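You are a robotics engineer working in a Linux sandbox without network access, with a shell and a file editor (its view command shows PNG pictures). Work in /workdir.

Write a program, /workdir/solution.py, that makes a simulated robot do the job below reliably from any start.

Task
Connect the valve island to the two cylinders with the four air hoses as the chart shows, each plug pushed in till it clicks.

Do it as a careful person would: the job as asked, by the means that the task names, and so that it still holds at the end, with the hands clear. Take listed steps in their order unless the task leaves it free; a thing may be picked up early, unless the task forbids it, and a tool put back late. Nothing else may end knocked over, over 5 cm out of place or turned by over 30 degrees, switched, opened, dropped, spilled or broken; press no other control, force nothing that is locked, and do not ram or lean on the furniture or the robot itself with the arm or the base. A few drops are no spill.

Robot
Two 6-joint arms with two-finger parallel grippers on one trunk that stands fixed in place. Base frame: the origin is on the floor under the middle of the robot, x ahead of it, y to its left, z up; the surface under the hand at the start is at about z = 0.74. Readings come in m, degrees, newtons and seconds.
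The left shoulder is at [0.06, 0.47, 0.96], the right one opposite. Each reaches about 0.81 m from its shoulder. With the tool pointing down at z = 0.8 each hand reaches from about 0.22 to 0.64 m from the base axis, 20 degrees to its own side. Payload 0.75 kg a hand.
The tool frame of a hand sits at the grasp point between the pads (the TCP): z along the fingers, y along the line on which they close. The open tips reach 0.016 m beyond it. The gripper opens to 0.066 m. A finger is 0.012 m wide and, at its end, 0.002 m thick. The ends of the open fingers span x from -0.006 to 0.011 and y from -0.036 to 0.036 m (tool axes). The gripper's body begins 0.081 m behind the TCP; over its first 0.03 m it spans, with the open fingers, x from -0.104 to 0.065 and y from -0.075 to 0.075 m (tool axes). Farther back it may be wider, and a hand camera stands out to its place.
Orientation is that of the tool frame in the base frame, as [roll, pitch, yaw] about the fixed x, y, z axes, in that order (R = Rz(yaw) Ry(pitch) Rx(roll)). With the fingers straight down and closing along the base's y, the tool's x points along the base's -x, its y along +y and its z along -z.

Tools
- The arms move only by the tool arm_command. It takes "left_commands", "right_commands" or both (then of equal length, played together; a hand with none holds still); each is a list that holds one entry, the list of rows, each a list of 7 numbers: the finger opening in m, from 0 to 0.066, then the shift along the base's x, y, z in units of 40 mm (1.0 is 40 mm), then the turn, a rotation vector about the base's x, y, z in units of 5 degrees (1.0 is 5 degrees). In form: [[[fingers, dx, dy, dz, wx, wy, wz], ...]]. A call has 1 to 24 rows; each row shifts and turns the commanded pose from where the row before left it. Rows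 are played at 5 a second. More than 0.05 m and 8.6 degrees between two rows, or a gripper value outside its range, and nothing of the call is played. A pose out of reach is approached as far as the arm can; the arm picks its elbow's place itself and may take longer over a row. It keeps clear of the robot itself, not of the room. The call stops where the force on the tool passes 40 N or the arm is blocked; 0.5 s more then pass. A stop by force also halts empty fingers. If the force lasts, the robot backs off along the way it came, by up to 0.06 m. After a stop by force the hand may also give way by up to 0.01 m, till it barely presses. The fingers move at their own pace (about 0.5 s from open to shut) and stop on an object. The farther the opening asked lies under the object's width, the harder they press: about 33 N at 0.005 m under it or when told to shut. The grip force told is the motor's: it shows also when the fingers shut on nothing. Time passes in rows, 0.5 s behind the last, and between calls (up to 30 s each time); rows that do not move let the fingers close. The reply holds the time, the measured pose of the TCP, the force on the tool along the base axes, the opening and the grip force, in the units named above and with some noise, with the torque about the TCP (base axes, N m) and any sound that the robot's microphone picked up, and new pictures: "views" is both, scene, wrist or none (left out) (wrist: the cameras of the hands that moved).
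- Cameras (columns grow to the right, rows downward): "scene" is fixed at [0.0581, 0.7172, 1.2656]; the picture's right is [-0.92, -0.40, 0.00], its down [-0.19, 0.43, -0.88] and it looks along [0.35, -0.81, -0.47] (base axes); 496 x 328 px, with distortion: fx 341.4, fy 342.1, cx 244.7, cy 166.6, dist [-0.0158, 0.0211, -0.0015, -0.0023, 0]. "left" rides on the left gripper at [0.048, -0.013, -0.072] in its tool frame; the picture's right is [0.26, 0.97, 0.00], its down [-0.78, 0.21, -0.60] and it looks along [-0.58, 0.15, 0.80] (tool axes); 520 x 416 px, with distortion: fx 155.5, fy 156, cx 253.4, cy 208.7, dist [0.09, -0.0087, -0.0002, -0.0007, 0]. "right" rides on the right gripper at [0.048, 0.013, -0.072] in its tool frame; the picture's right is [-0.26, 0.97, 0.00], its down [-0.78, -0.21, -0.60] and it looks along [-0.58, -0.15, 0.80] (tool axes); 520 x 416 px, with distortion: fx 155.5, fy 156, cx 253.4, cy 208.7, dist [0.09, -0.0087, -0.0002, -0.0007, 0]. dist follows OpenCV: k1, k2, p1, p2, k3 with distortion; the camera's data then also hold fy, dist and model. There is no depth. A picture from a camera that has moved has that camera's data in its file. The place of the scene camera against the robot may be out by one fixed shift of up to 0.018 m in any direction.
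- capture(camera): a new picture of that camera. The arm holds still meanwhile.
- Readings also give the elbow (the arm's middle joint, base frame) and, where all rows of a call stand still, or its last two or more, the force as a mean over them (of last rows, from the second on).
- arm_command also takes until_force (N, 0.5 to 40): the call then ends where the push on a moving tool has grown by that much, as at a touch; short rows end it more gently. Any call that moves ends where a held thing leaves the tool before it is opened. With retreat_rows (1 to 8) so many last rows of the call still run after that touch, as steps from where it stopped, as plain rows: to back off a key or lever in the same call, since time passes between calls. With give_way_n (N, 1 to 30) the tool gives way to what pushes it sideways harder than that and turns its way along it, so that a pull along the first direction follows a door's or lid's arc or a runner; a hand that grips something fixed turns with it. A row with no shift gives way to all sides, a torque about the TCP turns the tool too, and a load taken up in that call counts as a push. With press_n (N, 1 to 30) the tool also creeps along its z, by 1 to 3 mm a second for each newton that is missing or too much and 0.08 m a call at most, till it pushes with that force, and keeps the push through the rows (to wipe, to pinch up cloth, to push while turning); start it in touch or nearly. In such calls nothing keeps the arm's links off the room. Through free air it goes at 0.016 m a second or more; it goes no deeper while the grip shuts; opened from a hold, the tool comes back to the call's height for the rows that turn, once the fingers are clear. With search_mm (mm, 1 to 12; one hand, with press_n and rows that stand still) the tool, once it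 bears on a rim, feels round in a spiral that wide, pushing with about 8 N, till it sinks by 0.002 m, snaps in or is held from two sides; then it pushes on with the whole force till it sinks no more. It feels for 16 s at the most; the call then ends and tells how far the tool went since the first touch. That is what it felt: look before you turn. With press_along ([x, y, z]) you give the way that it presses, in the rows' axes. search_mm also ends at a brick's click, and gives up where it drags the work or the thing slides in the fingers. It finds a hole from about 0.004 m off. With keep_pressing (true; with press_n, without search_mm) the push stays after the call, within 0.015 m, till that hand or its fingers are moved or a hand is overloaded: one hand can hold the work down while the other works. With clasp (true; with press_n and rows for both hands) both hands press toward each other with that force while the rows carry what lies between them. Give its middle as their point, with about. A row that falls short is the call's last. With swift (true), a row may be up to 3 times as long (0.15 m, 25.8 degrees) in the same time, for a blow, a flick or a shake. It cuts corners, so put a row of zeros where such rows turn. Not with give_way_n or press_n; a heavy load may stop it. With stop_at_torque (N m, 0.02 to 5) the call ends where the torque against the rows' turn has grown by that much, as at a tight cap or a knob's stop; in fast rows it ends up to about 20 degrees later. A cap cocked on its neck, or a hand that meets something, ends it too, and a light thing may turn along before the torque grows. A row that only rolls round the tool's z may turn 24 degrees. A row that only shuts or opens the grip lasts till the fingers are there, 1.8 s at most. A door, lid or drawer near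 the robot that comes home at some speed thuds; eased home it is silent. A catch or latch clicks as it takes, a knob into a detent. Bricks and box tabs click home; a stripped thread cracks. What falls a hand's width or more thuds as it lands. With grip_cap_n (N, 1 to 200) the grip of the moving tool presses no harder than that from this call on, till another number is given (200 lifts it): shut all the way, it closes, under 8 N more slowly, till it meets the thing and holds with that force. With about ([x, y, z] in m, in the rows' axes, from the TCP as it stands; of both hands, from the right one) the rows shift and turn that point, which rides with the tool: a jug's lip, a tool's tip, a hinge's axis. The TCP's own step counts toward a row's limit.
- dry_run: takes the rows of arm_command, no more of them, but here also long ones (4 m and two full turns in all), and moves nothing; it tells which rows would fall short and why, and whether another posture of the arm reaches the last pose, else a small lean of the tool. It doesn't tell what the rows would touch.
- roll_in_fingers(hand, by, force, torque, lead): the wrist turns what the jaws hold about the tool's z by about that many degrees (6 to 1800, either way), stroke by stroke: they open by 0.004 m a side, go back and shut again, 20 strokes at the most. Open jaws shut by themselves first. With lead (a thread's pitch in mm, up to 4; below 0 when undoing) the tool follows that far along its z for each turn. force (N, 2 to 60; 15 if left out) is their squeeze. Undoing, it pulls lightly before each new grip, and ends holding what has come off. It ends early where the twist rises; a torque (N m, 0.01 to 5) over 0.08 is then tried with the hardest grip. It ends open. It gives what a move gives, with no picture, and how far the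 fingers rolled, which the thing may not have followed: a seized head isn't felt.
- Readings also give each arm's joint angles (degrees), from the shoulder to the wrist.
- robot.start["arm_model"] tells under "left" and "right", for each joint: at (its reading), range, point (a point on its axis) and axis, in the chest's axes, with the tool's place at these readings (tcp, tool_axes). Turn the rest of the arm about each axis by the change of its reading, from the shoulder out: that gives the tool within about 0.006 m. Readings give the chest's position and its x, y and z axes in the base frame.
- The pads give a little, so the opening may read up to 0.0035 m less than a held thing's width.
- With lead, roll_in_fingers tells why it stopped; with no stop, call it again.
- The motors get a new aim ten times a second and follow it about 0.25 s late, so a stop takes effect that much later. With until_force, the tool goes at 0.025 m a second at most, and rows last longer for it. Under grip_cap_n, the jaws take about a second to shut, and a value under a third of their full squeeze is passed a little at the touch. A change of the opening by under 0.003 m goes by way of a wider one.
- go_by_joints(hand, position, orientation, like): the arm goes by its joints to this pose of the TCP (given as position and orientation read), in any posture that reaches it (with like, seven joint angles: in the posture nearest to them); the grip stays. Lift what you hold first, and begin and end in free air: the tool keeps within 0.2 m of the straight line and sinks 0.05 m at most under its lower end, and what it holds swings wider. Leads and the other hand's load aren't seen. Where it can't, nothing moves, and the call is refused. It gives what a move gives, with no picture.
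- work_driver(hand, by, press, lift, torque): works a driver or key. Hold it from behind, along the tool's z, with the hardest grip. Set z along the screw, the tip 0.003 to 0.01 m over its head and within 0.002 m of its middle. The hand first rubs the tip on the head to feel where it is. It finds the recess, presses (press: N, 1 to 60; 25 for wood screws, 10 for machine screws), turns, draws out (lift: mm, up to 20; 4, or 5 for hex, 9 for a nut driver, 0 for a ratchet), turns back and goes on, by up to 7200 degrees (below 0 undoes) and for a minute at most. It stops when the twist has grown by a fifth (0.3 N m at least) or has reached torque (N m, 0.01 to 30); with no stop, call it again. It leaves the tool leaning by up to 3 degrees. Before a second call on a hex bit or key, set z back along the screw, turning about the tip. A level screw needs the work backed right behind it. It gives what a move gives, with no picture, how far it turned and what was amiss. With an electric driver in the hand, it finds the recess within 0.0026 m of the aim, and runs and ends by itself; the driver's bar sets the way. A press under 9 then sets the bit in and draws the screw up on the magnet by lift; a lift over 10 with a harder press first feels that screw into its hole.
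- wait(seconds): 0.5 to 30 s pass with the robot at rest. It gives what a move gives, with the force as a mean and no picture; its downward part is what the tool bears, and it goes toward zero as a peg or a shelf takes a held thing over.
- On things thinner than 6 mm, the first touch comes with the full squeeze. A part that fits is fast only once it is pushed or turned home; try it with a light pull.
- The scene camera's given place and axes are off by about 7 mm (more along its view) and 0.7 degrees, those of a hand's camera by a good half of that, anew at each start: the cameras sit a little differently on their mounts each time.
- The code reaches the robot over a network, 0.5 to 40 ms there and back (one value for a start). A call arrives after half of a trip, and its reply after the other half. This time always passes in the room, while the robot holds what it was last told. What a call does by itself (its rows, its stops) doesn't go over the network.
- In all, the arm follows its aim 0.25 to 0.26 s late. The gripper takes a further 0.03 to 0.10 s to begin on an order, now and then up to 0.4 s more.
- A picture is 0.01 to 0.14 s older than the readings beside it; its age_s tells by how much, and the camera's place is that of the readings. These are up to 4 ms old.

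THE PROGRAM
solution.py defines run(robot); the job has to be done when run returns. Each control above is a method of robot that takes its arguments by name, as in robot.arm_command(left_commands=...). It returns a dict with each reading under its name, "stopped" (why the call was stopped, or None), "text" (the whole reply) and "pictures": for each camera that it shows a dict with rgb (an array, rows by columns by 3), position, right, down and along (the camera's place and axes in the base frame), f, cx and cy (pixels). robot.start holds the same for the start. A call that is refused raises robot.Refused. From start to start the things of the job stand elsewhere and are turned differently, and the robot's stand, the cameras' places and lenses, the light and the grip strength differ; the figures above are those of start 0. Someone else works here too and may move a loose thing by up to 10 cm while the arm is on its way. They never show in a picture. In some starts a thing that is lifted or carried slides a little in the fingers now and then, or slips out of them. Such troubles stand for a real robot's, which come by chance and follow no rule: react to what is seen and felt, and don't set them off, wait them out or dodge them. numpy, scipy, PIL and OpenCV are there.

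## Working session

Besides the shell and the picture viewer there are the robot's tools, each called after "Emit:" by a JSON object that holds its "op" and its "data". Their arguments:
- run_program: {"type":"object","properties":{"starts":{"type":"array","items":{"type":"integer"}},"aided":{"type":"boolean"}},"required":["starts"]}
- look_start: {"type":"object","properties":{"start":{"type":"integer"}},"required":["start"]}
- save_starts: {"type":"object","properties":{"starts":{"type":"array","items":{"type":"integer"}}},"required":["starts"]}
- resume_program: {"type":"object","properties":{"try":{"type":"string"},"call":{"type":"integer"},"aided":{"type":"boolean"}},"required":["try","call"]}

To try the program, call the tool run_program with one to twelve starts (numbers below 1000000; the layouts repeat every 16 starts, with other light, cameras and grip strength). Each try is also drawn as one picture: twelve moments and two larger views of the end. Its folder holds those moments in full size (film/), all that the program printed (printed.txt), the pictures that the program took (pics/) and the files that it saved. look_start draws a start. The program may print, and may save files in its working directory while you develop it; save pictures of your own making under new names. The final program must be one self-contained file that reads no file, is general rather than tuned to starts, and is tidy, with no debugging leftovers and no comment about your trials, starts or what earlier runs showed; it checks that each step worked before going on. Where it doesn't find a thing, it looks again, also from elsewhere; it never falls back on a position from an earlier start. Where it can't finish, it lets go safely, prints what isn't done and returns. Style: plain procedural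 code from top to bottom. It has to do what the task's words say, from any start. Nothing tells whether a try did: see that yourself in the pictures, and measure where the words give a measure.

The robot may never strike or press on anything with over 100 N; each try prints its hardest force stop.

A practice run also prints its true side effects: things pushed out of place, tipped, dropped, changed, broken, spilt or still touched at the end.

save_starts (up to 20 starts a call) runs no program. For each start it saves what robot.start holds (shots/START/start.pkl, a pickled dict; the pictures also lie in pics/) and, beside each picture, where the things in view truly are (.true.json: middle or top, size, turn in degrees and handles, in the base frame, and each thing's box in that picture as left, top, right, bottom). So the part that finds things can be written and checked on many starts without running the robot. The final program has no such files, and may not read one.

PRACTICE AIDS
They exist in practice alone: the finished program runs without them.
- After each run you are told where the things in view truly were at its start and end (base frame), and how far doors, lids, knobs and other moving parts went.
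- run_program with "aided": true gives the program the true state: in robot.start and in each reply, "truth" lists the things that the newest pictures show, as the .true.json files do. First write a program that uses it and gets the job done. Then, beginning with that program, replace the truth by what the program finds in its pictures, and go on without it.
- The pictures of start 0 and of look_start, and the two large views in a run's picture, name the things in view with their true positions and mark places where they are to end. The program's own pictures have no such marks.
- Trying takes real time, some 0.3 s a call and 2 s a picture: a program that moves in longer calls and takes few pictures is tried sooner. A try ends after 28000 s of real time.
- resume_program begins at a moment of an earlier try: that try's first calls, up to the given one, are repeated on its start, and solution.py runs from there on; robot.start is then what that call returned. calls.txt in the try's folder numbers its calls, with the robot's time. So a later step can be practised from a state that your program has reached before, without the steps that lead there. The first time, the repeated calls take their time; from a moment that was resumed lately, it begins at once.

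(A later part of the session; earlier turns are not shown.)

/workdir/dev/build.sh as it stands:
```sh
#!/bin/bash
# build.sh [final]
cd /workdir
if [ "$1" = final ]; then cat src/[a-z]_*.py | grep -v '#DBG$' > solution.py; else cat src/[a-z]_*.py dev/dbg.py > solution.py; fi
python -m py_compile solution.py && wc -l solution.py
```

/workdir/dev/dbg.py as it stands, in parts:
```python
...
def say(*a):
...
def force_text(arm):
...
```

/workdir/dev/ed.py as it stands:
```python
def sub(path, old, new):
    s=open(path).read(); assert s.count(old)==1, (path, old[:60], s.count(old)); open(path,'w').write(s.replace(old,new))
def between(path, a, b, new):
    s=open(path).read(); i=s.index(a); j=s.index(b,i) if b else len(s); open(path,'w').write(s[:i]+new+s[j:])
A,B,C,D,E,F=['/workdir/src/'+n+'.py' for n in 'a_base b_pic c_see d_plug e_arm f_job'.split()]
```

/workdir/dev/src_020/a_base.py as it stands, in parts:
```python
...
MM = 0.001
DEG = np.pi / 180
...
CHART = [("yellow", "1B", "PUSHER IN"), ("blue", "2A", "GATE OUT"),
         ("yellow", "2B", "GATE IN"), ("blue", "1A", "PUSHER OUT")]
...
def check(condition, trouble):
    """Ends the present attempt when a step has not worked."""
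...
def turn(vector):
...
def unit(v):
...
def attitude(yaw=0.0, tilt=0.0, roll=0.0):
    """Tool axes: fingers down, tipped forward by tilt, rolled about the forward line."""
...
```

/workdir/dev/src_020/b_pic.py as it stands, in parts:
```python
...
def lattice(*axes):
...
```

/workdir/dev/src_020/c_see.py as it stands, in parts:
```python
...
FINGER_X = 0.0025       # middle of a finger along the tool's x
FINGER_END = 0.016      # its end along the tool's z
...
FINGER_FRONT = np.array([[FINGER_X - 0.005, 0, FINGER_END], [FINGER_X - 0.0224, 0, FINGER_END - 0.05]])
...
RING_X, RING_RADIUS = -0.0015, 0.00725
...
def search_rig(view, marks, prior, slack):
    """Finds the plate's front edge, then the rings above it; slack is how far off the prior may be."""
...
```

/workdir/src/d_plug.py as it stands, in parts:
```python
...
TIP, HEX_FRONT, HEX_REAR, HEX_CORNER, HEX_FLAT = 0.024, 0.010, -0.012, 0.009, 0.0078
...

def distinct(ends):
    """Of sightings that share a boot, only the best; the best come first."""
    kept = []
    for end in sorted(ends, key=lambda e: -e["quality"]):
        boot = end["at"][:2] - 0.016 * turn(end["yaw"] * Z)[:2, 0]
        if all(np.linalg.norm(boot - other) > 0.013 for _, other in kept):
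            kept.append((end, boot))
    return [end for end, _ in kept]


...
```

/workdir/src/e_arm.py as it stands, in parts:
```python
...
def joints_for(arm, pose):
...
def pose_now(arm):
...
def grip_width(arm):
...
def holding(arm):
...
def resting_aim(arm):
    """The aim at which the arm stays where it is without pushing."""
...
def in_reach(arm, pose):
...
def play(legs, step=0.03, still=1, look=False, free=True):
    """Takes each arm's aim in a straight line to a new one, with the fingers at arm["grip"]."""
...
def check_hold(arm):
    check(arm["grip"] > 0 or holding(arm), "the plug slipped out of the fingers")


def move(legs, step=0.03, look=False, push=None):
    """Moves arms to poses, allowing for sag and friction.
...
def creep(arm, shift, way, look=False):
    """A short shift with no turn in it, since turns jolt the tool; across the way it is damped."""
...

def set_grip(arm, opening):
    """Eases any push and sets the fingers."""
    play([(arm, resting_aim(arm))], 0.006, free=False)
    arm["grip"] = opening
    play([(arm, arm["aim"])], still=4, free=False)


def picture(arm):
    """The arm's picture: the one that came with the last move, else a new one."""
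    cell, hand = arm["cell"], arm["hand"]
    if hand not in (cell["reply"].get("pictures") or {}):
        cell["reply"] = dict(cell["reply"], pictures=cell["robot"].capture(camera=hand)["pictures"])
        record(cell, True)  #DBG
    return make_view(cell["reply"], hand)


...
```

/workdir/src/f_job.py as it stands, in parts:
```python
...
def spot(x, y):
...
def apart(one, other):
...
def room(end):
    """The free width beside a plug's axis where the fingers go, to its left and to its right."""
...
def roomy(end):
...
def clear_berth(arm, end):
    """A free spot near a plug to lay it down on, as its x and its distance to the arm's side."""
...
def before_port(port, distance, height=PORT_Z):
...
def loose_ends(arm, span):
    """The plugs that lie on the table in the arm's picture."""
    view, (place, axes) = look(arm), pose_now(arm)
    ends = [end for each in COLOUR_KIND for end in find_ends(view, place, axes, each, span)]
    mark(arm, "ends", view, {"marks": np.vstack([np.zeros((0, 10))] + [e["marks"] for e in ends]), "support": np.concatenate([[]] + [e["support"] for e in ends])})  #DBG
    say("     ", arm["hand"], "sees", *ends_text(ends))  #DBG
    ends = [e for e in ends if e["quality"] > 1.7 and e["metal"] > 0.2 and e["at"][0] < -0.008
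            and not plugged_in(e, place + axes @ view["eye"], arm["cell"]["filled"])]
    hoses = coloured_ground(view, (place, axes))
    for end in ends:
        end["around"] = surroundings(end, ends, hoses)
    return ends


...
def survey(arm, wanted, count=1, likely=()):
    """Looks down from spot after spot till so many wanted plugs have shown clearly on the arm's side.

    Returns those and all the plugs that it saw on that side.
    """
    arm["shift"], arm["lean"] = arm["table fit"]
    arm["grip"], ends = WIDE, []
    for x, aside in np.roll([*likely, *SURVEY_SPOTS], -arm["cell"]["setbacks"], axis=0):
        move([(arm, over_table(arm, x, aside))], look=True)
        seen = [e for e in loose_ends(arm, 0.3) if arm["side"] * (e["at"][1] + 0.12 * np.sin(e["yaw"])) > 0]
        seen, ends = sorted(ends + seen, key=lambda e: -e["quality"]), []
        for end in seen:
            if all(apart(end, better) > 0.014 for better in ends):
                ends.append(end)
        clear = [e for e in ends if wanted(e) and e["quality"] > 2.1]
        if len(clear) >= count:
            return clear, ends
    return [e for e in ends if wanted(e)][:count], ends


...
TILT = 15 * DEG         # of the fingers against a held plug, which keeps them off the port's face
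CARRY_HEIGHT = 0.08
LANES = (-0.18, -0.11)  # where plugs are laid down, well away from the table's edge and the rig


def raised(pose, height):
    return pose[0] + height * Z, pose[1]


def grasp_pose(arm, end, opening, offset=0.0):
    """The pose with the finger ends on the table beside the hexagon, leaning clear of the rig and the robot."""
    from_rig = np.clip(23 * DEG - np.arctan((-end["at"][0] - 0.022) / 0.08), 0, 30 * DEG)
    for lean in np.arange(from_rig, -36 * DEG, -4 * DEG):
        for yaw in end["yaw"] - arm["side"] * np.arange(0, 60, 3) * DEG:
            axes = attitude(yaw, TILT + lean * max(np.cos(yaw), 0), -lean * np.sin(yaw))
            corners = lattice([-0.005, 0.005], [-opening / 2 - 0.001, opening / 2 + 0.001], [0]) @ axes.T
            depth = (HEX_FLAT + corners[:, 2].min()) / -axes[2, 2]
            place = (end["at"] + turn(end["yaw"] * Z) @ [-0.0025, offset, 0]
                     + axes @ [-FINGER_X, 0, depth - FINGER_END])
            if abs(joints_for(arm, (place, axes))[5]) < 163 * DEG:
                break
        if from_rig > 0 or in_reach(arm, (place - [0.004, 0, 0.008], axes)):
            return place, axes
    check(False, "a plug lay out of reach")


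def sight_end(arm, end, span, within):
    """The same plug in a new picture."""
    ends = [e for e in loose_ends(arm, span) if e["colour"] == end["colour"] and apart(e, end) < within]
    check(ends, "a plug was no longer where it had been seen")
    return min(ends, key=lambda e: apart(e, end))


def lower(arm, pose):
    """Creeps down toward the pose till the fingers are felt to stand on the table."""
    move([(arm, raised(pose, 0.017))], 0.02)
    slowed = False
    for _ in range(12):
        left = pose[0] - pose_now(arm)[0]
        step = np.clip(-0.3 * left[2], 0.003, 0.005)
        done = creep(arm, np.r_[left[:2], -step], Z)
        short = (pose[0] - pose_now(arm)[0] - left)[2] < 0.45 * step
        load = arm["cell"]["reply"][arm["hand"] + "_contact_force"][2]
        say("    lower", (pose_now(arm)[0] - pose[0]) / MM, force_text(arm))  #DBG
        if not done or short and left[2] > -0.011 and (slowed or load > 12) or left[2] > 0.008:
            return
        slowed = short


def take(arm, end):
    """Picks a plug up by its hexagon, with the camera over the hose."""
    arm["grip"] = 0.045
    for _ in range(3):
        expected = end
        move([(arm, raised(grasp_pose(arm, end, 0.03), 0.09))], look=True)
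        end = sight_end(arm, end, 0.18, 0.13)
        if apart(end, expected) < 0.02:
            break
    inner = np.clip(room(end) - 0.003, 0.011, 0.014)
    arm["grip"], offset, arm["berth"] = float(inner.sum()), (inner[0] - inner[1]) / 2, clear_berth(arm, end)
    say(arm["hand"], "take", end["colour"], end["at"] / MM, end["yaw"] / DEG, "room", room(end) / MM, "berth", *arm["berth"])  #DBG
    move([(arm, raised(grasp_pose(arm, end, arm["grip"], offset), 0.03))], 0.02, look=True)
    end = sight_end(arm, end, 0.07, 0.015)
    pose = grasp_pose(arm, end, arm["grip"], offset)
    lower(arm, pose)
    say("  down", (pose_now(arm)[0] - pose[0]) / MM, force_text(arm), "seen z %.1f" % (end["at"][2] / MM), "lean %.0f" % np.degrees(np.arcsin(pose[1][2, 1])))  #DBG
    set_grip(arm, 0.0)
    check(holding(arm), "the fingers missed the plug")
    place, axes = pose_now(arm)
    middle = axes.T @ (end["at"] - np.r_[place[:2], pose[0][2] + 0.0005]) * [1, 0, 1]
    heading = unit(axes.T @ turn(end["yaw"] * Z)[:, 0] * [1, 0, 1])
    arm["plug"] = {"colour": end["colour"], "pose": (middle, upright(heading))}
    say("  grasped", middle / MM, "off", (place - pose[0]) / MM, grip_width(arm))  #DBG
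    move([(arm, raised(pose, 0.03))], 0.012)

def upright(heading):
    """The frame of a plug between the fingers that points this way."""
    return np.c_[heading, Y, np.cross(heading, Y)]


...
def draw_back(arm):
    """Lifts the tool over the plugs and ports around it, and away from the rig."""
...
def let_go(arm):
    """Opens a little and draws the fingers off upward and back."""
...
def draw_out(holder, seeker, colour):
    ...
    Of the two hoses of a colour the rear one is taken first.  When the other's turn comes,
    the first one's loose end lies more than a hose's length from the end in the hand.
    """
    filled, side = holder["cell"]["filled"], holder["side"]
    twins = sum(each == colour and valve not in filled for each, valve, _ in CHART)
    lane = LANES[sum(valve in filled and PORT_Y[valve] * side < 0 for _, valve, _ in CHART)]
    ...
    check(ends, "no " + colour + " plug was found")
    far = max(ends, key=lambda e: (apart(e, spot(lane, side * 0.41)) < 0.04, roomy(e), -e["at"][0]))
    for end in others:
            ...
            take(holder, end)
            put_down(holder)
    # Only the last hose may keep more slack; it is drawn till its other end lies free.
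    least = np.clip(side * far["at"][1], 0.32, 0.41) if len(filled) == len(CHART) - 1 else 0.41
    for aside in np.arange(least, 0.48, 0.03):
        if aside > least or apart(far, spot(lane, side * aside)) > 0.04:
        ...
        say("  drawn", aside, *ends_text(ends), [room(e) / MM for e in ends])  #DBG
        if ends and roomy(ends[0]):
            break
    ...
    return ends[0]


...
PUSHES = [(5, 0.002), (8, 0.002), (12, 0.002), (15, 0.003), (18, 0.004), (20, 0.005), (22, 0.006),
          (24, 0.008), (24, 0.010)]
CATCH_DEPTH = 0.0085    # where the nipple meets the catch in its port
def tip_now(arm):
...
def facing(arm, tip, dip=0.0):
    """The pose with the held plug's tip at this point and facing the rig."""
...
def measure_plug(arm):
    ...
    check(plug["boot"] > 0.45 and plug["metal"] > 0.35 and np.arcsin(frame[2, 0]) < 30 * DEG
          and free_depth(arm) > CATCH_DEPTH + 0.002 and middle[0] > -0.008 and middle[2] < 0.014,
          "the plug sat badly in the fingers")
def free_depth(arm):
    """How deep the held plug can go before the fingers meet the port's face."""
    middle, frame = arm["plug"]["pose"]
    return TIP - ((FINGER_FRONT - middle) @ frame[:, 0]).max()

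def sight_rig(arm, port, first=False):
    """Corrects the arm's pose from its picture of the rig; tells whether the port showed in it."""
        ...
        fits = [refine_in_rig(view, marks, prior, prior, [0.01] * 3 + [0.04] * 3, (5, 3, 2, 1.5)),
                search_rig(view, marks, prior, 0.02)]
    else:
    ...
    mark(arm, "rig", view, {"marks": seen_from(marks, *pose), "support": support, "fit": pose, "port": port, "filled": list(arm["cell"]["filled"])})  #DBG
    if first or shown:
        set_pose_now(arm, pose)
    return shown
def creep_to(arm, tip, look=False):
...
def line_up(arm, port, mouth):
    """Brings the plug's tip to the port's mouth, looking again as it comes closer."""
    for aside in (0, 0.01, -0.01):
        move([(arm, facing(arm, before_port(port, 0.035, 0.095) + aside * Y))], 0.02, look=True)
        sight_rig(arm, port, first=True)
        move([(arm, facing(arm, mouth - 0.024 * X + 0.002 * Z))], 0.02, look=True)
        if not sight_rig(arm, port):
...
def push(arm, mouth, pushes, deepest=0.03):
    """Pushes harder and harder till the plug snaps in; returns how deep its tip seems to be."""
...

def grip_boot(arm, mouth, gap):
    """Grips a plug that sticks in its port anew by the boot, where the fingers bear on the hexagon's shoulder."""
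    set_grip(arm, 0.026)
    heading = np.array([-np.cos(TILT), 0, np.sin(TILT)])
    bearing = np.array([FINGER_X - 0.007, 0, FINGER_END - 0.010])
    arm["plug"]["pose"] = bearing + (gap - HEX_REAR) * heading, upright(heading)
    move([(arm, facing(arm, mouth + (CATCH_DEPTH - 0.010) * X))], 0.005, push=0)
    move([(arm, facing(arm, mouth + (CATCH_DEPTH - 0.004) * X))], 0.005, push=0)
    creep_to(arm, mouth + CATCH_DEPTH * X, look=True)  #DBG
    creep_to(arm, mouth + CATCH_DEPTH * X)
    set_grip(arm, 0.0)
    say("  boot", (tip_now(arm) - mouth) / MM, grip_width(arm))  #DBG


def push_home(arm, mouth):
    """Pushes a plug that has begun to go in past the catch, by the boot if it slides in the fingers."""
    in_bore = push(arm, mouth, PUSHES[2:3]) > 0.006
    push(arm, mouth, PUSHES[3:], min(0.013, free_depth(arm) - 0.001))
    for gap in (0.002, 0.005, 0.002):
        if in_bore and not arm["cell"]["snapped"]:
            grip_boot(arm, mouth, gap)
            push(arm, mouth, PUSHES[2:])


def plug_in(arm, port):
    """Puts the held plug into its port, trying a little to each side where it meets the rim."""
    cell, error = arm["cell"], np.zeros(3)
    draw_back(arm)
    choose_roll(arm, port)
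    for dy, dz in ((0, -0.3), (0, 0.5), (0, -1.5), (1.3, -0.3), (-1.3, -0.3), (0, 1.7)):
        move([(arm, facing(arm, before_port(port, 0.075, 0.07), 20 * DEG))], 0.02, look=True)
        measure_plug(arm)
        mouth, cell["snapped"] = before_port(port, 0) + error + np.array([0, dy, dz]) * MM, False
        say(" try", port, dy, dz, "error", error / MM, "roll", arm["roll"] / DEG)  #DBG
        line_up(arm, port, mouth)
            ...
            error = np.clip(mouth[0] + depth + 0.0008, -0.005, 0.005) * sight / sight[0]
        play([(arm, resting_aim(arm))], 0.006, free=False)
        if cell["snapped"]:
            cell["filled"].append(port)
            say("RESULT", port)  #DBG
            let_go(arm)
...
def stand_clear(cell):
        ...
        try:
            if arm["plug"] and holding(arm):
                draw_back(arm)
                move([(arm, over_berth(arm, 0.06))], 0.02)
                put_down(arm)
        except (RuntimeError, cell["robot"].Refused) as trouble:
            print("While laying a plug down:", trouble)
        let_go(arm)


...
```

View /workdir/v/a.png

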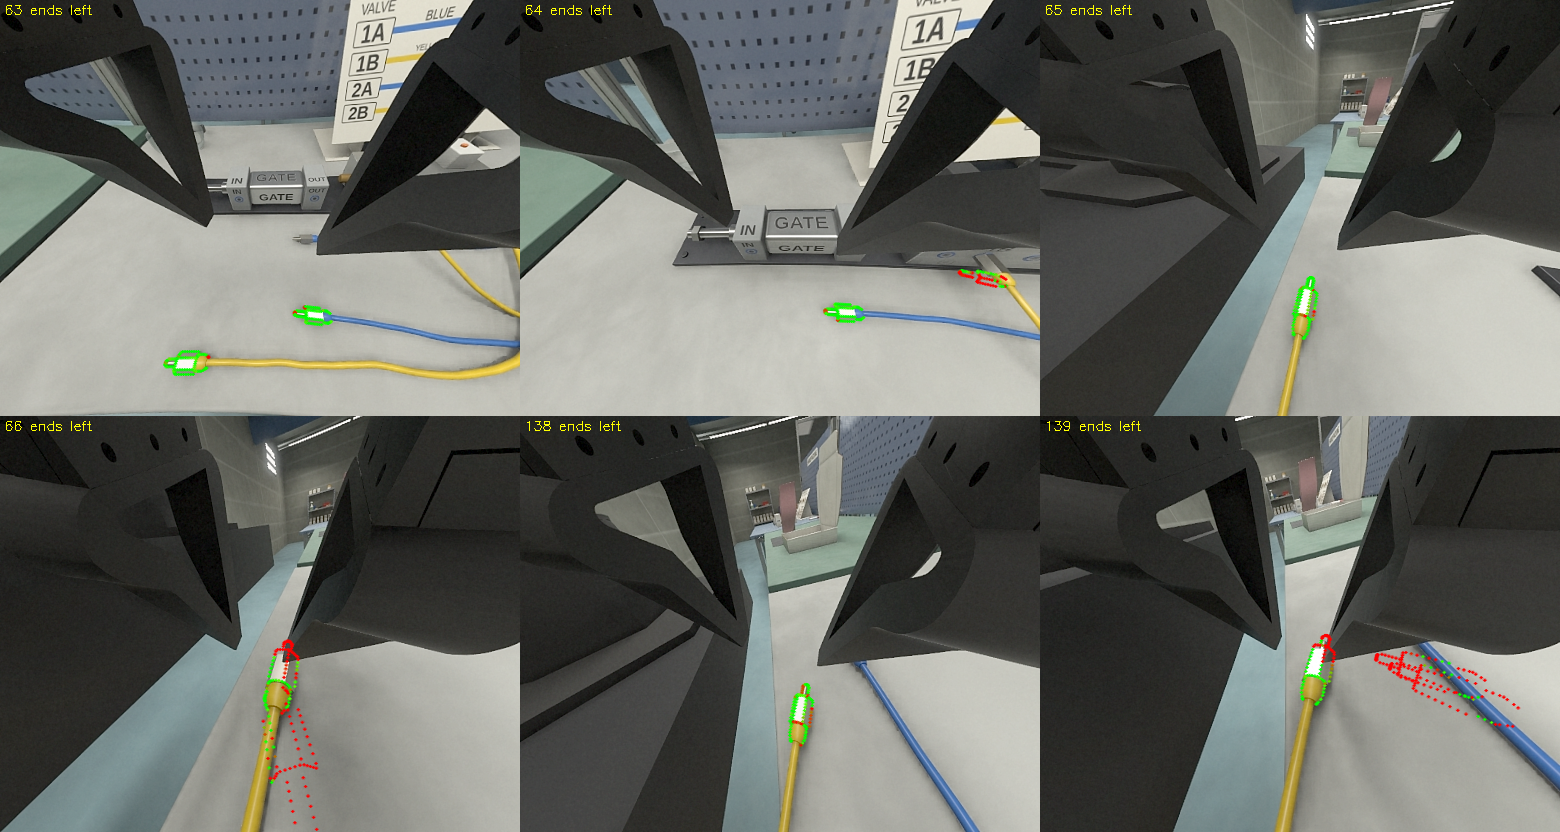

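```bash
cd /workdir; cp -r src dev/src_023; cat > /tmp/e1.py <<'E'
exec(open('/workdir/dev/ed.py').read())
between(E,'def set_grip','def picture','''def ease(arm):
    """Takes any push off the tool."""
    play([(arm, resting_aim(arm))], 0.006, free=False)


def set_grip(arm, opening):
    arm["grip"] = opening
    for _ in range(2):
        if play([(arm, arm["aim"])], still=4, free=False):
            break


''')
sub(E,'''    check(arm["grip"] > 0 or holding(arm), "the plug slipped out of the fingers")''',
      '''    check(arm["grip"] > 0 or holding(arm) or arm["cell"]["snapped"], "the plug slipped out of the fingers")''')

sub(F,'''e["metal"] > 0.2 and e["at"][0] < -0.008
''','''e["metal"] > 0.2
            and e["at"][0] + max(TIP * np.cos(e["yaw"]), 0) < 0
''')
sub(F,'''-arm["cell"]["setbacks"], axis=0):''','''-(arm["cell"]["setbacks"] // 2), axis=0):''')
sub(F,'''        seen, ends = sorted(ends + seen, key=lambda e: -e["quality"]), []
        for end in seen:
            if all(apart(end, better) > 0.014 for better in ends):
                ends.append(end)
''','''        ends = distinct(ends + seen, 0.015)
''')
sub(D,'def distinct(ends):','def distinct(ends, gap=0.013):')
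sub(D,'> 0.013 for _, other','> gap for _, other')
sub(F,'LANES = (-0.18, -0.11) ','LANES = (-0.185, -0.135) ')
between(F,'def raised','def sight_end','''def raised(pose, height):
    """A pose higher up, from which what was between the fingers still shows between them."""
    across = pose[1][:, 1]
    return pose[0] + height * (Z - across[2] * across) / (1 - across[2] ** 2), pose[1]


def grasp_pose(arm, end, lean, opening=0.03, offset=0.0):
    """The pose with the finger ends on the table beside the hexagon, and the wrist leaning back by lean."""
    for yaw in end["yaw"] - arm["side"] * np.arange(0, 60, 3) * DEG:
        axes = attitude(yaw, TILT + lean * max(np.cos(yaw), 0), -lean * np.sin(yaw))
        corners = lattice([-0.005, 0.005], [-opening / 2 - 0.001, opening / 2 + 0.001], [0]) @ axes.T
        depth = (HEX_FLAT + corners[:, 2].min()) / -axes[2, 2]
        place = (end["at"] + turn(end["yaw"] * Z) @ [-0.004, offset, 0]
                 + axes @ [-FINGER_X, 0, depth - FINGER_END])
        if abs(joints_for(arm, (place, axes))[5]) < 163 * DEG:
            break
    return place, axes


def choose_lean(arm, end):
    """The least lean that keeps the hand clear of the rig or, near the robot, within the arm's reach."""
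    from_rig = 23 * DEG - np.arctan((-end["at"][0] - 0.022) / 0.08)
    if from_rig > 0:
        return min(from_rig, 30 * DEG)
    for spare, most in ((0.012, 24), (0.004, 32)):
        for lean in -np.arange(0, most + 1, 4) * DEG:
            place, axes = grasp_pose(arm, end, lean)
            if in_reach(arm, (place - [spare, 0, 0.01], axes)):
                return lean
    return lean


''')
between(F,'def lower','def upright','''def lower(arm, pose):
    """Creeps down toward the pose till the fingers are felt to stand on the table."""
    move([(arm, raised(pose, 0.017))], 0.02)
    stalls = 0
    for _ in range(12):
        left = pose[0] - pose_now(arm)[0]
        step = np.clip(-0.3 * left[2], 0.003, 0.005)
        done = creep(arm, np.r_[left[:2], -step], Z)
        stalls = stalls + 1 if (pose[0] - pose_now(arm)[0] - left)[2] < 0.45 * step else 0
        load = arm["cell"]["reply"][arm["hand"] + "_contact_force"][2]
        say("    lower", (pose_now(arm)[0] - pose[0]) / MM, force_text(arm))  #DBG
        if not done or left[2] > 0.008 or stalls >= (3 if left[2] < -0.011 else 1 if load > 12 else 2):
            break
    ease(arm)


def take(arm, end):
    """Picks a plug up by its hexagon, with the camera over the hose."""
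    arm["grip"] = 0.045
    for _ in range(3):
        expected = end
        move([(arm, raised(grasp_pose(arm, end, choose_lean(arm, end)), 0.09))], look=True)
        end = sight_end(arm, end, 0.18, 0.13)
        if apart(end, expected) < 0.02:
            break
    inner, lean = np.clip(room(end) - 0.003, 0.011, 0.014), choose_lean(arm, end)
    arm["grip"], offset, arm["berth"] = float(inner.sum()), (inner[0] - inner[1]) / 2, clear_berth(arm, end)
    say(arm["hand"], "take", end["colour"], end["at"] / MM, end["yaw"] / DEG, "lean", lean / DEG, "room", room(end) / MM, "berth", *arm["berth"])  #DBG
    move([(arm, raised(grasp_pose(arm, end, lean, arm["grip"], offset), 0.03))], 0.02, look=True)
    end = sight_end(arm, end, 0.07, 0.015)
    pose = grasp_pose(arm, end, lean, arm["grip"], offset)
    lower(arm, pose)
    say("  down", (pose_now(arm)[0] - pose[0]) / MM, force_text(arm), "seen z %.1f" % (end["at"][2] / MM))  #DBG
    set_grip(arm, 0.0)
    check(holding(arm), "the fingers missed the plug")
    place, axes = pose_now(arm)
    middle = axes.T @ (end["at"] - np.r_[place[:2], pose[0][2] + 0.0005]) * [1, 0, 1]
    heading = unit(axes.T @ turn(end["yaw"] * Z)[:, 0] * [1, 0, 1])
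    arm["plug"] = {"colour": end["colour"], "pose": (middle, upright(heading))}
    say("  grasped", middle / MM, "off", (place - pose[0]) / MM, grip_width(arm))  #DBG
    move([(arm, raised(pose, 0.03))], 0.012)


''')
sub(F,'''    far = max(ends, key=lambda e: (apart(e, spot(lane, side * 0.41)) < 0.04, roomy(e), -e["at"][0]))''',
      '''    far = max(ends, key=lambda e: (abs(e["at"][0] - lane) < 0.025 and side * e["at"][1] > 0.38,
                                   roomy(e), -e["at"][0]))''')
sub(F,'''    # Only the last hose may keep more slack; it is drawn till its other end lies free.
    least = np.clip(side * far["at"][1], 0.32, 0.41) if len(filled) == len(CHART) - 1 else 0.41
    for aside in np.arange(least, 0.48, 0.03):''','''    # Only the last hose may keep more slack.  A hose is drawn on while its other end is hidden or hemmed in.
    least = np.clip(side * far["at"][1], 0.32 if len(filled) == len(CHART) - 1 else 0.41, 0.46)
    for aside in np.arange(least, 0.495, 0.03):''')
sub(F,'if ends and roomy(ends[0]):','if ends and (roomy(ends[0]) or aside > least):')
sub(F,'free_depth(arm) > CATCH_DEPTH + 0.002 and','free_depth(arm) > CATCH_DEPTH + 0.0005 and')
sub(F,'''before the fingers meet the port's face."""''','''before the fingers meet the port's ring."""''')
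sub(F,'return TIP - ((FINGER_FRONT','return TIP + RING_X - ((FINGER_FRONT')
sub(F,'search_rig(view, marks, prior, 0.02)]','search_rig(view, marks, prior, 0.03)]')
sub(F,'''    if first or shown:
''','''    if shown:
''')
sub(F,'''    for aside in (0, 0.01, -0.01):
        move([(arm, facing(arm, before_port(port, 0.035, 0.095) + aside * Y))], 0.02, look=True)
        sight_rig(arm, port, first=True)
''','''    for aside in (0.05, 0.035, 0.065, 0.05):
        move([(arm, facing(arm, before_port(port, 0.028, 0.11) + arm["side"] * aside * Y))], 0.02, look=True)
        if not sight_rig(arm, port, first=True):
            continue
''')
between(F,'def grip_boot','def plug_in','''def grip_boot(arm, mouth, gap):
    """Grips a plug that sticks in its port anew by the boot, where the fingers bear on the hexagon's shoulder."""
    ease(arm)
    set_grip(arm, 0.026)
    heading = np.array([-np.cos(TILT), 0, np.sin(TILT)])
    bearing = np.array([FINGER_X - 0.007, 0, FINGER_END - 0.010])
    arm["plug"]["pose"] = bearing + (gap - HEX_REAR) * heading, upright(heading)
    for short in (0.012, 0.005):
        move([(arm, facing(arm, mouth + (CATCH_DEPTH - short) * X))], 0.005)
    for short in (0.002, 0, 0):
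        creep_to(arm, mouth + (CATCH_DEPTH - short) * X)
    set_grip(arm, 0.0)
    say("  boot", (tip_now(arm) - mouth) / MM, grip_width(arm))  #DBG


def push_home(arm, mouth):
    """Pushes a plug that has begun to go in past the catch, by the boot if it slides in the fingers."""
    cell = arm["cell"]
    in_bore = push(arm, mouth, PUSHES[2:3]) > 0.006
    push(arm, mouth, PUSHES[3:], min(0.013, free_depth(arm) - 0.0005))
    for gap in (0.002, 0.005, 0.002):
        if in_bore and not cell["snapped"]:
            grip_boot(arm, mouth, gap)
            push(arm, mouth, PUSHES[2:])
    if cell["snapped"] and not cell["reply"]["stopped"]:
        move([(arm, facing(arm, mouth + ((tip_now(arm) - mouth)[0] + 0.002) * X))], 0.004, push=15)
        say("   seat", (tip_now(arm) - mouth) / MM, force_text(arm))  #DBG


''')
sub(F,'''        mouth, cell["snapped"] = before_port(port, 0) + error + np.array([0, dy, dz]) * MM, False
''','''        mouth, cell["snapped"] = before_port(port, 0) + error + np.array([0, dy, dz]) * MM, False
''')
sub(F,'''        play([(arm, resting_aim(arm))], 0.006, free=False)
        if cell["snapped"]:
            cell["filled"].append(port)
''','''        ease(arm)
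        if cell["snapped"]:
            cell["filled"].append(port)
            cell["snapped"] = False
''')
sub(F,'''            if arm["plug"] and holding(arm):
                draw_back(arm)''','''            if arm["plug"] and holding(arm):
                arm["shift"], arm["lean"] = arm["table fit"]
                draw_back(arm)''')
sub(F,'''            print("While laying a plug down:", trouble)
        let_go(arm)''','''            print("While laying a plug down:", trouble)
        ease(arm)
        let_go(arm)''')
E
python /tmp/e1.py && dev/build.sh; grep -n "def let_go" -A10 src/f_job.py
```

```text
1285 solution.py
244:def let_go(arm):
245-    """Opens a little and draws the fingers off upward and back."""
246-    arm["plug"] = None
247-    set_grip(arm, max(0.026, min(arm["grip"], grip_width(arm))))
248-    place, axes = pose_now(arm)
249-    if place[2] < 0.1:
250-        move([(arm, (place - 0.03 * axes[:, 2], axes))], 0.01, push=0)
251-        move([(arm, (np.array([np.clip(place[0], -0.17, -0.08), place[1], 0.14]), axes))], push=0)
252-
253-
254-def put_down(arm):
```

Emit:
{"op": "run_program", "data": {"starts": [17,19,22,23,26,27,28,30,24,31], "aided": true}}

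```text
start 17: the program ran to its end; ended at 681 s after 502 calls; force stops 0; side effects: none; picture: runs/026_start17/film.png
truly, at the start (base frame, m): blue hose middle [0.411, -0.099, 0.744]; hose plug middle [0.409, 0.19, 0.748], turned -5.0 degrees; hose plug middle [0.432, -0.388, 0.748], turned -175.0 degrees; yellow hose middle [0.374, 0.083, 0.744]; hose plug middle [0.394, 0.372, 0.748], turned -5.0 degrees; hose plug middle [0.357, -0.206, 0.748], turned 176.0 degrees; blue hose middle [0.311, 0.024, 0.744]; hose plug middle [0.302, 0.314, 0.748], turned 2.0 degrees; hose plug middle [0.32, -0.266, 0.748], turned -178.0 degrees; yellow hose middle [0.258, 0.041, 0.744]; hose plug middle [0.238, 0.33, 0.748], turned 4.0 degrees; hose plug middle [0.277, -0.249, 0.748], turned -176.0 degrees
truly, at the end (base frame, m): blue hose middle [0.316, -0.062, 0.76]; hose plug middle [0.455, 0.066, 0.788], turned -90.0 degrees; hose plug middle [0.455, -0.18, 0.788], turned -90.0 degrees; yellow hose middle [0.343, 0.136, 0.764]; hose plug middle [0.455, 0.33, 0.788], turned -90.0 degrees; hose plug middle [0.455, -0.065, 0.788], turned -92.0 degrees; blue hose middle [0.312, 0.078, 0.763]; hose plug middle [0.455, 0.18, 0.788], turned -90.0 degrees; hose plug middle [0.455, -0.026, 0.788], turned -90.0 degrees; yellow hose middle [0.33, -0.153, 0.77]; hose plug middle [0.455, 0.026, 0.788], turned -90.0 degrees; hose plug middle [0.455, -0.33, 0.788], turned -91.0 degrees; air line chart middle [0.732, -0.072, 0.898], turned -91.0 degrees
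Setback: the port PUSHER IN was not made out
All eight plugs have clicked in.
calls 456 real 1263 s

start 19: the program ran to its end; ended at 673 s after 469 calls; force stops 0; side effects: none; picture: runs/026_start19/film.png
truly, at the start (base frame, m): blue hose middle [0.443, 0.142, 0.744]; hose plug middle [0.441, 0.432, 0.748], turned 1.0 degrees; hose plug middle [0.443, -0.149, 0.748], turned -180.0 degrees; yellow hose middle [0.431, 0.035, 0.744]; hose plug middle [0.433, 0.325, 0.748], turned 0.0 degrees; hose plug middle [0.432, -0.255, 0.748], turned -180.0 degrees; blue hose middle [0.36, 0.097, 0.744]; hose plug middle [0.348, 0.386, 0.748], turned 0.0 degrees; hose plug middle [0.375, -0.193, 0.748], turned -177.0 degrees; yellow hose middle [0.357, 0.153, 0.746]; hose plug middle [0.405, 0.439, 0.748], turned -10.0 degrees; hose plug middle [0.295, -0.13, 0.748], turned 163.0 degrees
truly, at the end (base frame, m): blue hose middle [0.366, -0.012, 0.76]; hose plug middle [0.505, 0.116, 0.788], turned -90.0 degrees; hose plug middle [0.505, -0.13, 0.788], turned -89.0 degrees; yellow hose middle [0.393, 0.187, 0.765]; hose plug middle [0.505, 0.38, 0.788], turned -90.0 degrees; hose plug middle [0.505, -0.016, 0.788], turned -91.0 degrees; blue hose middle [0.361, 0.133, 0.763]; hose plug middle [0.505, 0.23, 0.788], turned -91.0 degrees; hose plug middle [0.504, 0.024, 0.788], turned -90.0 degrees; yellow hose middle [0.381, -0.104, 0.769]; hose plug middle [0.505, 0.076, 0.788], turned -90.0 degrees; hose plug middle [0.505, -0.28, 0.788], turned -90.0 degrees
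Setback: the plug slipped out of the fingers
All eight plugs have clicked in.
calls 434 real 1086 s

start 22: the program ran to its end; ended at 669 s after 490 calls; force stops 0; side effects: none; picture: runs/026_start22/film.png
truly, at the start (base frame, m): blue hose middle [0.429, -0.027, 0.744]; hose plug middle [0.428, 0.263, 0.748], turned 0.0 degrees; hose plug middle [0.431, -0.317, 0.748], turned -180.0 degrees; yellow hose middle [0.354, 0.076, 0.744]; hose plug middle [0.367, 0.365, 0.748], turned -2.0 degrees; hose plug middle [0.342, -0.214, 0.748], turned 177.0 degrees; blue hose middle [0.321, -0.08, 0.744]; hose plug middle [0.314, 0.21, 0.748], turned 1.0 degrees; hose plug middle [0.328, -0.37, 0.748], turned -179.0 degrees; yellow hose middle [0.24, 0.099, 0.744]; hose plug middle [0.244, 0.389, 0.748], turned -1.0 degrees; hose plug middle [0.237, -0.191, 0.748], turned 179.0 degrees; air line chart middle [0.726, 0.107, 0.898], turned -91.0 degrees
truly, at the end (base frame, m): blue hose middle [0.316, -0.055, 0.76]; hose plug middle [0.455, 0.066, 0.788], turned -90.0 degrees; hose plug middle [0.455, -0.18, 0.788], turned -90.0 degrees; yellow hose middle [0.342, 0.132, 0.765]; hose plug middle [0.455, 0.33, 0.788], turned -89.0 degrees; hose plug middle [0.455, -0.066, 0.788], turned -91.0 degrees; blue hose middle [0.312, 0.08, 0.763]; hose plug middle [0.455, 0.18, 0.788], turned -90.0 degrees; hose plug middle [0.454, -0.026, 0.788], turned -90.0 degrees; yellow hose middle [0.331, -0.153, 0.769]; hose plug middle [0.455, 0.026, 0.788], turned -90.0 degrees; hose plug middle [0.455, -0.33, 0.788], turned -90.0 degrees; air line chart middle [0.726, 0.107, 0.898], turned -91.0 degrees
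Setback: the port GATE IN was not made out
All eight plugs have clicked in.
calls 441 real 1194 s

start 23: the program ran to its end; ended at 692 s after 482 calls; force stops 0; side effects: none; picture: runs/026_start23/film.png
truly, at the start (base frame, m): blue hose middle [0.451, 0.077, 0.744]; hose plug middle [0.44, 0.364, 0.748], turned -7.0 degrees; hose plug middle [0.476, -0.21, 0.748], turned 179.0 degrees; yellow hose middle [0.435, -0.002, 0.746]; hose plug middle [0.486, 0.283, 0.748], turned -9.0 degrees; hose plug middle [0.423, -0.291, 0.748], turned 179.0 degrees; blue hose middle [0.374, 0.104, 0.744]; hose plug middle [0.427, 0.389, 0.748], turned -13.0 degrees; hose plug middle [0.352, -0.184, 0.748], turned 180.0 degrees; yellow hose middle [0.317, 0.183, 0.744]; hose plug middle [0.342, 0.472, 0.748], turned -3.0 degrees; hose plug middle [0.288, -0.106, 0.748], turned 175.0 degrees
truly, at the end (base frame, m): blue hose middle [0.361, 0.139, 0.762]; hose plug middle [0.504, 0.23, 0.788], turned -91.0 degrees; hose plug middle [0.505, 0.024, 0.788], turned -89.0 degrees; yellow hose middle [0.394, 0.182, 0.766]; hose plug middle [0.505, 0.38, 0.788], turned -90.0 degrees; hose plug middle [0.505, -0.016, 0.788], turned -91.0 degrees; blue hose middle [0.368, -0.016, 0.76]; hose plug middle [0.505, 0.116, 0.788], turned -90.0 degrees; hose plug middle [0.505, -0.13, 0.788], turned -90.0 degrees; yellow hose middle [0.38, -0.103, 0.769]; hose plug middle [0.505, 0.076, 0.788], turned -90.0 degrees; hose plug middle [0.504, -0.28, 0.788], turned -91.0 degrees
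Setback: the plug slipped out of the fingers
Setback: the plug slipped out of the fingers
Setback: the plug sat badly in the fingers
All eight plugs have clicked in.
calls 442 real 1201 s

start 26: the program ran to its end; ended at 722 s after 517 calls; force stops 0; side effects: none; picture: runs/026_start26/film.png
truly, at the start (base frame, m): blue hose middle [0.447, -0.05, 0.744]; hose plug middle [0.444, 0.24, 0.748], turned 0.0 degrees; hose plug middle [0.449, -0.34, 0.748], turned -180.0 degrees; yellow hose middle [0.482, 0.174, 0.744]; hose plug middle [0.479, 0.464, 0.748], turned 1.0 degrees; hose plug middle [0.486, -0.116, 0.748], turned -179.0 degrees; blue hose middle [0.35, 0.02, 0.745]; hose plug middle [0.262, 0.289, 0.748], turned 33.0 degrees; hose plug middle [0.371, -0.267, 0.748], turned -178.0 degrees; yellow hose middle [0.337, 0.092, 0.744]; hose plug middle [0.367, 0.381, 0.748], turned -6.0 degrees; hose plug middle [0.311, -0.197, 0.748], turned 175.0 degrees
truly, at the end (base frame, m): blue hose middle [0.365, -0.008, 0.761]; hose plug middle [0.505, 0.116, 0.788], turned -91.0 degrees; hose plug middle [0.505, -0.13, 0.788], turned -90.0 degrees; yellow hose middle [0.395, 0.188, 0.76]; hose plug middle [0.504, 0.38, 0.788], turned -89.0 degrees; hose plug middle [0.505, -0.016, 0.788], turned -90.0 degrees; blue hose middle [0.361, 0.127, 0.763]; hose plug middle [0.505, 0.23, 0.788], turned -90.0 degrees; hose plug middle [0.505, 0.024, 0.788], turned -90.0 degrees; yellow hose middle [0.381, -0.103, 0.767]; hose plug middle [0.504, 0.076, 0.788], turned -90.0 degrees; hose plug middle [0.505, -0.28, 0.788], turned -90.0 degrees
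Setback: the plug sat badly in the fingers
Setback: a plug was no longer where it had been seen
Setback: the plug sat badly in the fingers
All eight plugs have clicked in.
calls 476 real 1234 s

start 27: the program ran to its end; ended at 708 s after 498 calls; force stops 0; side effects: none; picture: runs/026_start27/film.png
truly, at the start (base frame, m): blue hose middle [0.458, -0.168, 0.744]; hose plug middle [0.444, 0.122, 0.748], turned 1.0 degrees; hose plug middle [0.476, -0.457, 0.748], turned -176.0 degrees; yellow hose middle [0.407, -0.037, 0.744]; hose plug middle [0.399, 0.252, 0.748], turned 2.0 degrees; hose plug middle [0.415, -0.327, 0.748], turned -178.0 degrees; blue hose middle [0.428, 0.057, 0.744]; hose plug middle [0.424, 0.347, 0.748], turned 1.0 degrees; hose plug middle [0.432, -0.233, 0.748], turned -179.0 degrees; yellow hose middle [0.293, 0.016, 0.744]; hose plug middle [0.307, 0.306, 0.748], turned -3.0 degrees; hose plug middle [0.278, -0.273, 0.748], turned 177.0 degrees
truly, at the end (base frame, m): blue hose middle [0.366, -0.118, 0.759]; hose plug middle [0.505, 0.016, 0.788], turned -90.0 degrees; hose plug middle [0.505, -0.23, 0.788], turned -90.0 degrees; yellow hose middle [0.394, 0.084, 0.762]; hose plug middle [0.505, 0.28, 0.788], turned -90.0 degrees; hose plug middle [0.505, -0.116, 0.788], turned -91.0 degrees; blue hose middle [0.362, 0.029, 0.762]; hose plug middle [0.505, 0.13, 0.788], turned -90.0 degrees; hose plug middle [0.505, -0.076, 0.788], turned -90.0 degrees; yellow hose middle [0.38, -0.204, 0.77]; hose plug middle [0.505, -0.024, 0.788], turned -90.0 degrees; hose plug middle [0.505, -0.38, 0.788], turned -90.0 degrees; air line chart middle [0.792, -0.135, 0.898], turned -87.0 degrees
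Setback: the plug slipped out of the fingers
Setback: the plug slipped out of the fingers
Setback: the plug sat badly in the fingers
Setback: the plug slipped out of the fingers
All eight plugs have clicked in.
calls 456 real 1165 s

start 28: the program ran to its end; ended at 584 s after 388 calls; force stops 0; side effects: yellow hose a on the floor; yellow hose b on the floor; picture: runs/026_start28/film.png
truly, at the start (base frame, m): blue hose middle [0.416, 0.0, 0.744]; hose plug middle [0.399, 0.29, 0.748], turned 3.0 degrees; hose plug middle [0.434, -0.289, 0.748], turned -177.0 degrees; yellow hose middle [0.341, -0.084, 0.745]; hose plug middle [0.28, 0.199, 0.748], turned 13.0 degrees; hose plug middle [0.399, -0.366, 0.748], turned -164.0 degrees; blue hose middle [0.348, 0.01, 0.745]; hose plug middle [0.305, 0.296, 0.748], turned 19.0 degrees; hose plug middle [0.372, -0.277, 0.755], turned 176.0 degrees; yellow hose middle [0.248, 0.02, 0.744]; hose plug middle [0.234, 0.31, 0.748], turned 3.0 degrees; hose plug middle [0.263, -0.27, 0.748], turned -177.0 degrees; air line chart middle [0.732, -0.046, 0.898], turned -100.0 degrees
truly, at the end (base frame, m): blue hose middle [0.276, 0.138, 0.753]; hose plug middle [0.281, 0.396, 0.748], turned -25.0 degrees; hose plug middle [0.455, -0.026, 0.788], turned -90.0 degrees; yellow hose middle [0.228, 0.04, 0.681]; hose plug middle [0.455, 0.026, 0.788], turned -90.0 degrees
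Setback: the plug sat badly in the fingers
Setback: the plug sat badly in the fingers
Setback: the plug slipped out of the fingers
Setback: a plug was no longer where it had been seen
Setback: a plug was no longer where it had been seen
Setback: no yellow plug was found
Setback: no yellow plug was found
Not connected: GATE IN, GATE OUT, 1A, 2B, PUSHER OUT, PUSHER IN
calls 357 real 1459 s

start 30: the program ran to its end; ended at 764 s after 549 calls; force stops 1, the hardest at 40 N; side effects: none; picture: runs/026_start30/film.png
truly, at the start (base frame, m): blue hose middle [0.397, -0.151, 0.747]; hose plug middle [0.434, 0.137, 0.748], turned -3.0 degrees; hose plug middle [0.373, -0.44, 0.748], turned 177.0 degrees; yellow hose middle [0.372, -0.03, 0.744]; hose plug middle [0.419, 0.256, 0.748], turned -5.0 degrees; hose plug middle [0.342, -0.317, 0.748], turned -178.0 degrees; blue hose middle [0.382, -0.167, 0.745]; hose plug middle [0.371, 0.121, 0.748], turned -6.0 degrees; hose plug middle [0.411, -0.456, 0.748], turned -179.0 degrees; yellow hose middle [0.27, -0.12, 0.744]; hose plug middle [0.263, 0.17, 0.748], turned 2.0 degrees; hose plug middle [0.278, -0.41, 0.748], turned -178.0 degrees; air line chart middle [0.72, -0.071, 0.898], turned -94.0 degrees
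truly, at the end (base frame, m): blue hose middle [0.317, -0.158, 0.76]; hose plug middle [0.455, -0.034, 0.788], turned -87.0 degrees; hose plug middle [0.455, -0.28, 0.788], turned -90.0 degrees; yellow hose middle [0.341, 0.029, 0.763]; hose plug middle [0.455, 0.23, 0.788], turned -89.0 degrees; hose plug middle [0.455, -0.166, 0.788], turned -92.0 degrees; blue hose middle [0.329, 0.023, 0.761]; hose plug middle [0.455, 0.08, 0.788], turned -92.0 degrees; hose plug middle [0.455, -0.126, 0.788], turned -90.0 degrees; yellow hose middle [0.33, -0.253, 0.768]; hose plug middle [0.454, -0.074, 0.788], turned -89.0 degrees; hose plug middle [0.454, -0.43, 0.788], turned -91.0 degrees
Setback: the plug slipped out of the fingers
Setback: the plug sat badly in the fingers
Setback: the plug slipped out of the fingers
All eight plugs have clicked in.
calls 499 real 1394 s

start 24: the program ran to its end; ended at 649 s after 521 calls; force stops 0; side effects: none; picture: runs/026_start24/film.png
truly, at the start (base frame, m): blue hose middle [0.412, 0.061, 0.746]; hose plug middle [0.377, 0.348, 0.748], turned 10.0 degrees; hose plug middle [0.424, -0.228, 0.748], turned 179.0 degrees; yellow hose middle [0.382, 0.085, 0.745]; hose plug middle [0.412, 0.372, 0.748], turned 0.0 degrees; hose plug middle [0.309, -0.196, 0.748], turned 163.0 degrees; blue hose middle [0.348, 0.124, 0.746]; hose plug middle [0.317, 0.412, 0.748], turned 6.0 degrees; hose plug middle [0.384, -0.164, 0.748], turned -171.0 degrees; yellow hose middle [0.248, 0.021, 0.744]; hose plug middle [0.231, 0.311, 0.748], turned 3.0 degrees; hose plug middle [0.265, -0.268, 0.748], turned -177.0 degrees; air line chart middle [0.749, -0.047, 0.898], turned -96.0 degrees
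truly, at the end (base frame, m): blue hose middle [0.367, 0.036, 0.745]; hose plug middle [0.367, 0.321, 0.748], turned -12.0 degrees; hose plug middle [0.427, -0.246, 0.748], turned -163.0 degrees; yellow hose middle [0.342, -0.075, 0.746]; hose plug middle [0.413, 0.197, 0.748], turned 140.0 degrees; hose plug middle [0.273, -0.355, 0.748], turned -12.0 degrees; blue hose middle [0.329, 0.107, 0.746]; hose plug middle [0.325, 0.396, 0.748], turned -3.0 degrees; hose plug middle [0.37, -0.179, 0.748], turned -165.0 degrees; yellow hose middle [0.303, -0.074, 0.746]; hose plug middle [0.368, 0.204, 0.748], turned -12.0 degrees; hose plug middle [0.315, -0.351, 0.748], turned -161.0 degrees; air line chart middle [0.749, -0.047, 0.898], turned -96.0 degrees
Setback: the plug sat badly in the fingers
Setback: the port 1B was not made out
Setback: the port 1B was not made out
Setback: the port 1B was not made out
Setback: the port 1B was not made out
Setback: the port 1B was not made out
Setback: the port 1B was not made out
Not connected: GATE IN, GATE OUT, 1A, 1B, 2A, 2B, PUSHER OUT, PUSHER IN
calls 424 real 1142 s

start 31: the program ran to its end; ended at 777 s after 543 calls; force stops 1, the hardest at 53 N; side effects: none; picture: runs/026_start31/film.png
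truly, at the start (base frame, m): blue hose middle [0.4, -0.089, 0.744]; hose plug middle [0.399, 0.201, 0.748], turned 0.0 degrees; hose plug middle [0.402, -0.379, 0.748], turned -180.0 degrees; yellow hose middle [0.368, 0.074, 0.744]; hose plug middle [0.399, 0.363, 0.748], turned -6.0 degrees; hose plug middle [0.337, -0.214, 0.748], turned 174.0 degrees; blue hose middle [0.281, -0.083, 0.744]; hose plug middle [0.282, 0.207, 0.748], turned 0.0 degrees; hose plug middle [0.282, -0.373, 0.748], turned -179.0 degrees; yellow hose middle [0.284, 0.105, 0.746]; hose plug middle [0.238, 0.383, 0.748], turned -1.0 degrees; hose plug middle [0.434, -0.127, 0.748], turned -132.0 degrees
truly, at the end (base frame, m): blue hose middle [0.315, -0.054, 0.763]; hose plug middle [0.455, 0.066, 0.788], turned -90.0 degrees; hose plug middle [0.455, -0.18, 0.788], turned -89.0 degrees; yellow hose middle [0.224, 0.009, 0.68]; hose plug middle [0.455, 0.026, 0.788], turned -90.0 degrees; hose plug middle [0.132, 0.001, 0.44], turned 82.0 degrees; blue hose middle [0.313, 0.069, 0.764]; hose plug middle [0.455, 0.18, 0.788], turned -91.0 degrees; hose plug middle [0.455, -0.026, 0.788], turned -89.0 degrees; yellow hose middle [0.263, 0.083, 0.758]; hose plug middle [0.256, 0.333, 0.749], turned -22.0 degrees; hose plug middle [0.455, -0.066, 0.788], turned 89.0 degrees
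Setback: the plug sat badly in the fingers
Setback: the port 2B was not made out
Setback: the yellow plug for PUSHER IN was not found
Setback: the yellow plug for PUSHER IN was not found
Setback: the yellow plug for PUSHER IN was not found
Setback: the yellow plug for PUSHER IN was not found
Setback: the yellow plug for PUSHER IN was not found
Not connected: GATE IN, PUSHER IN
calls 494 real 1456 s
```

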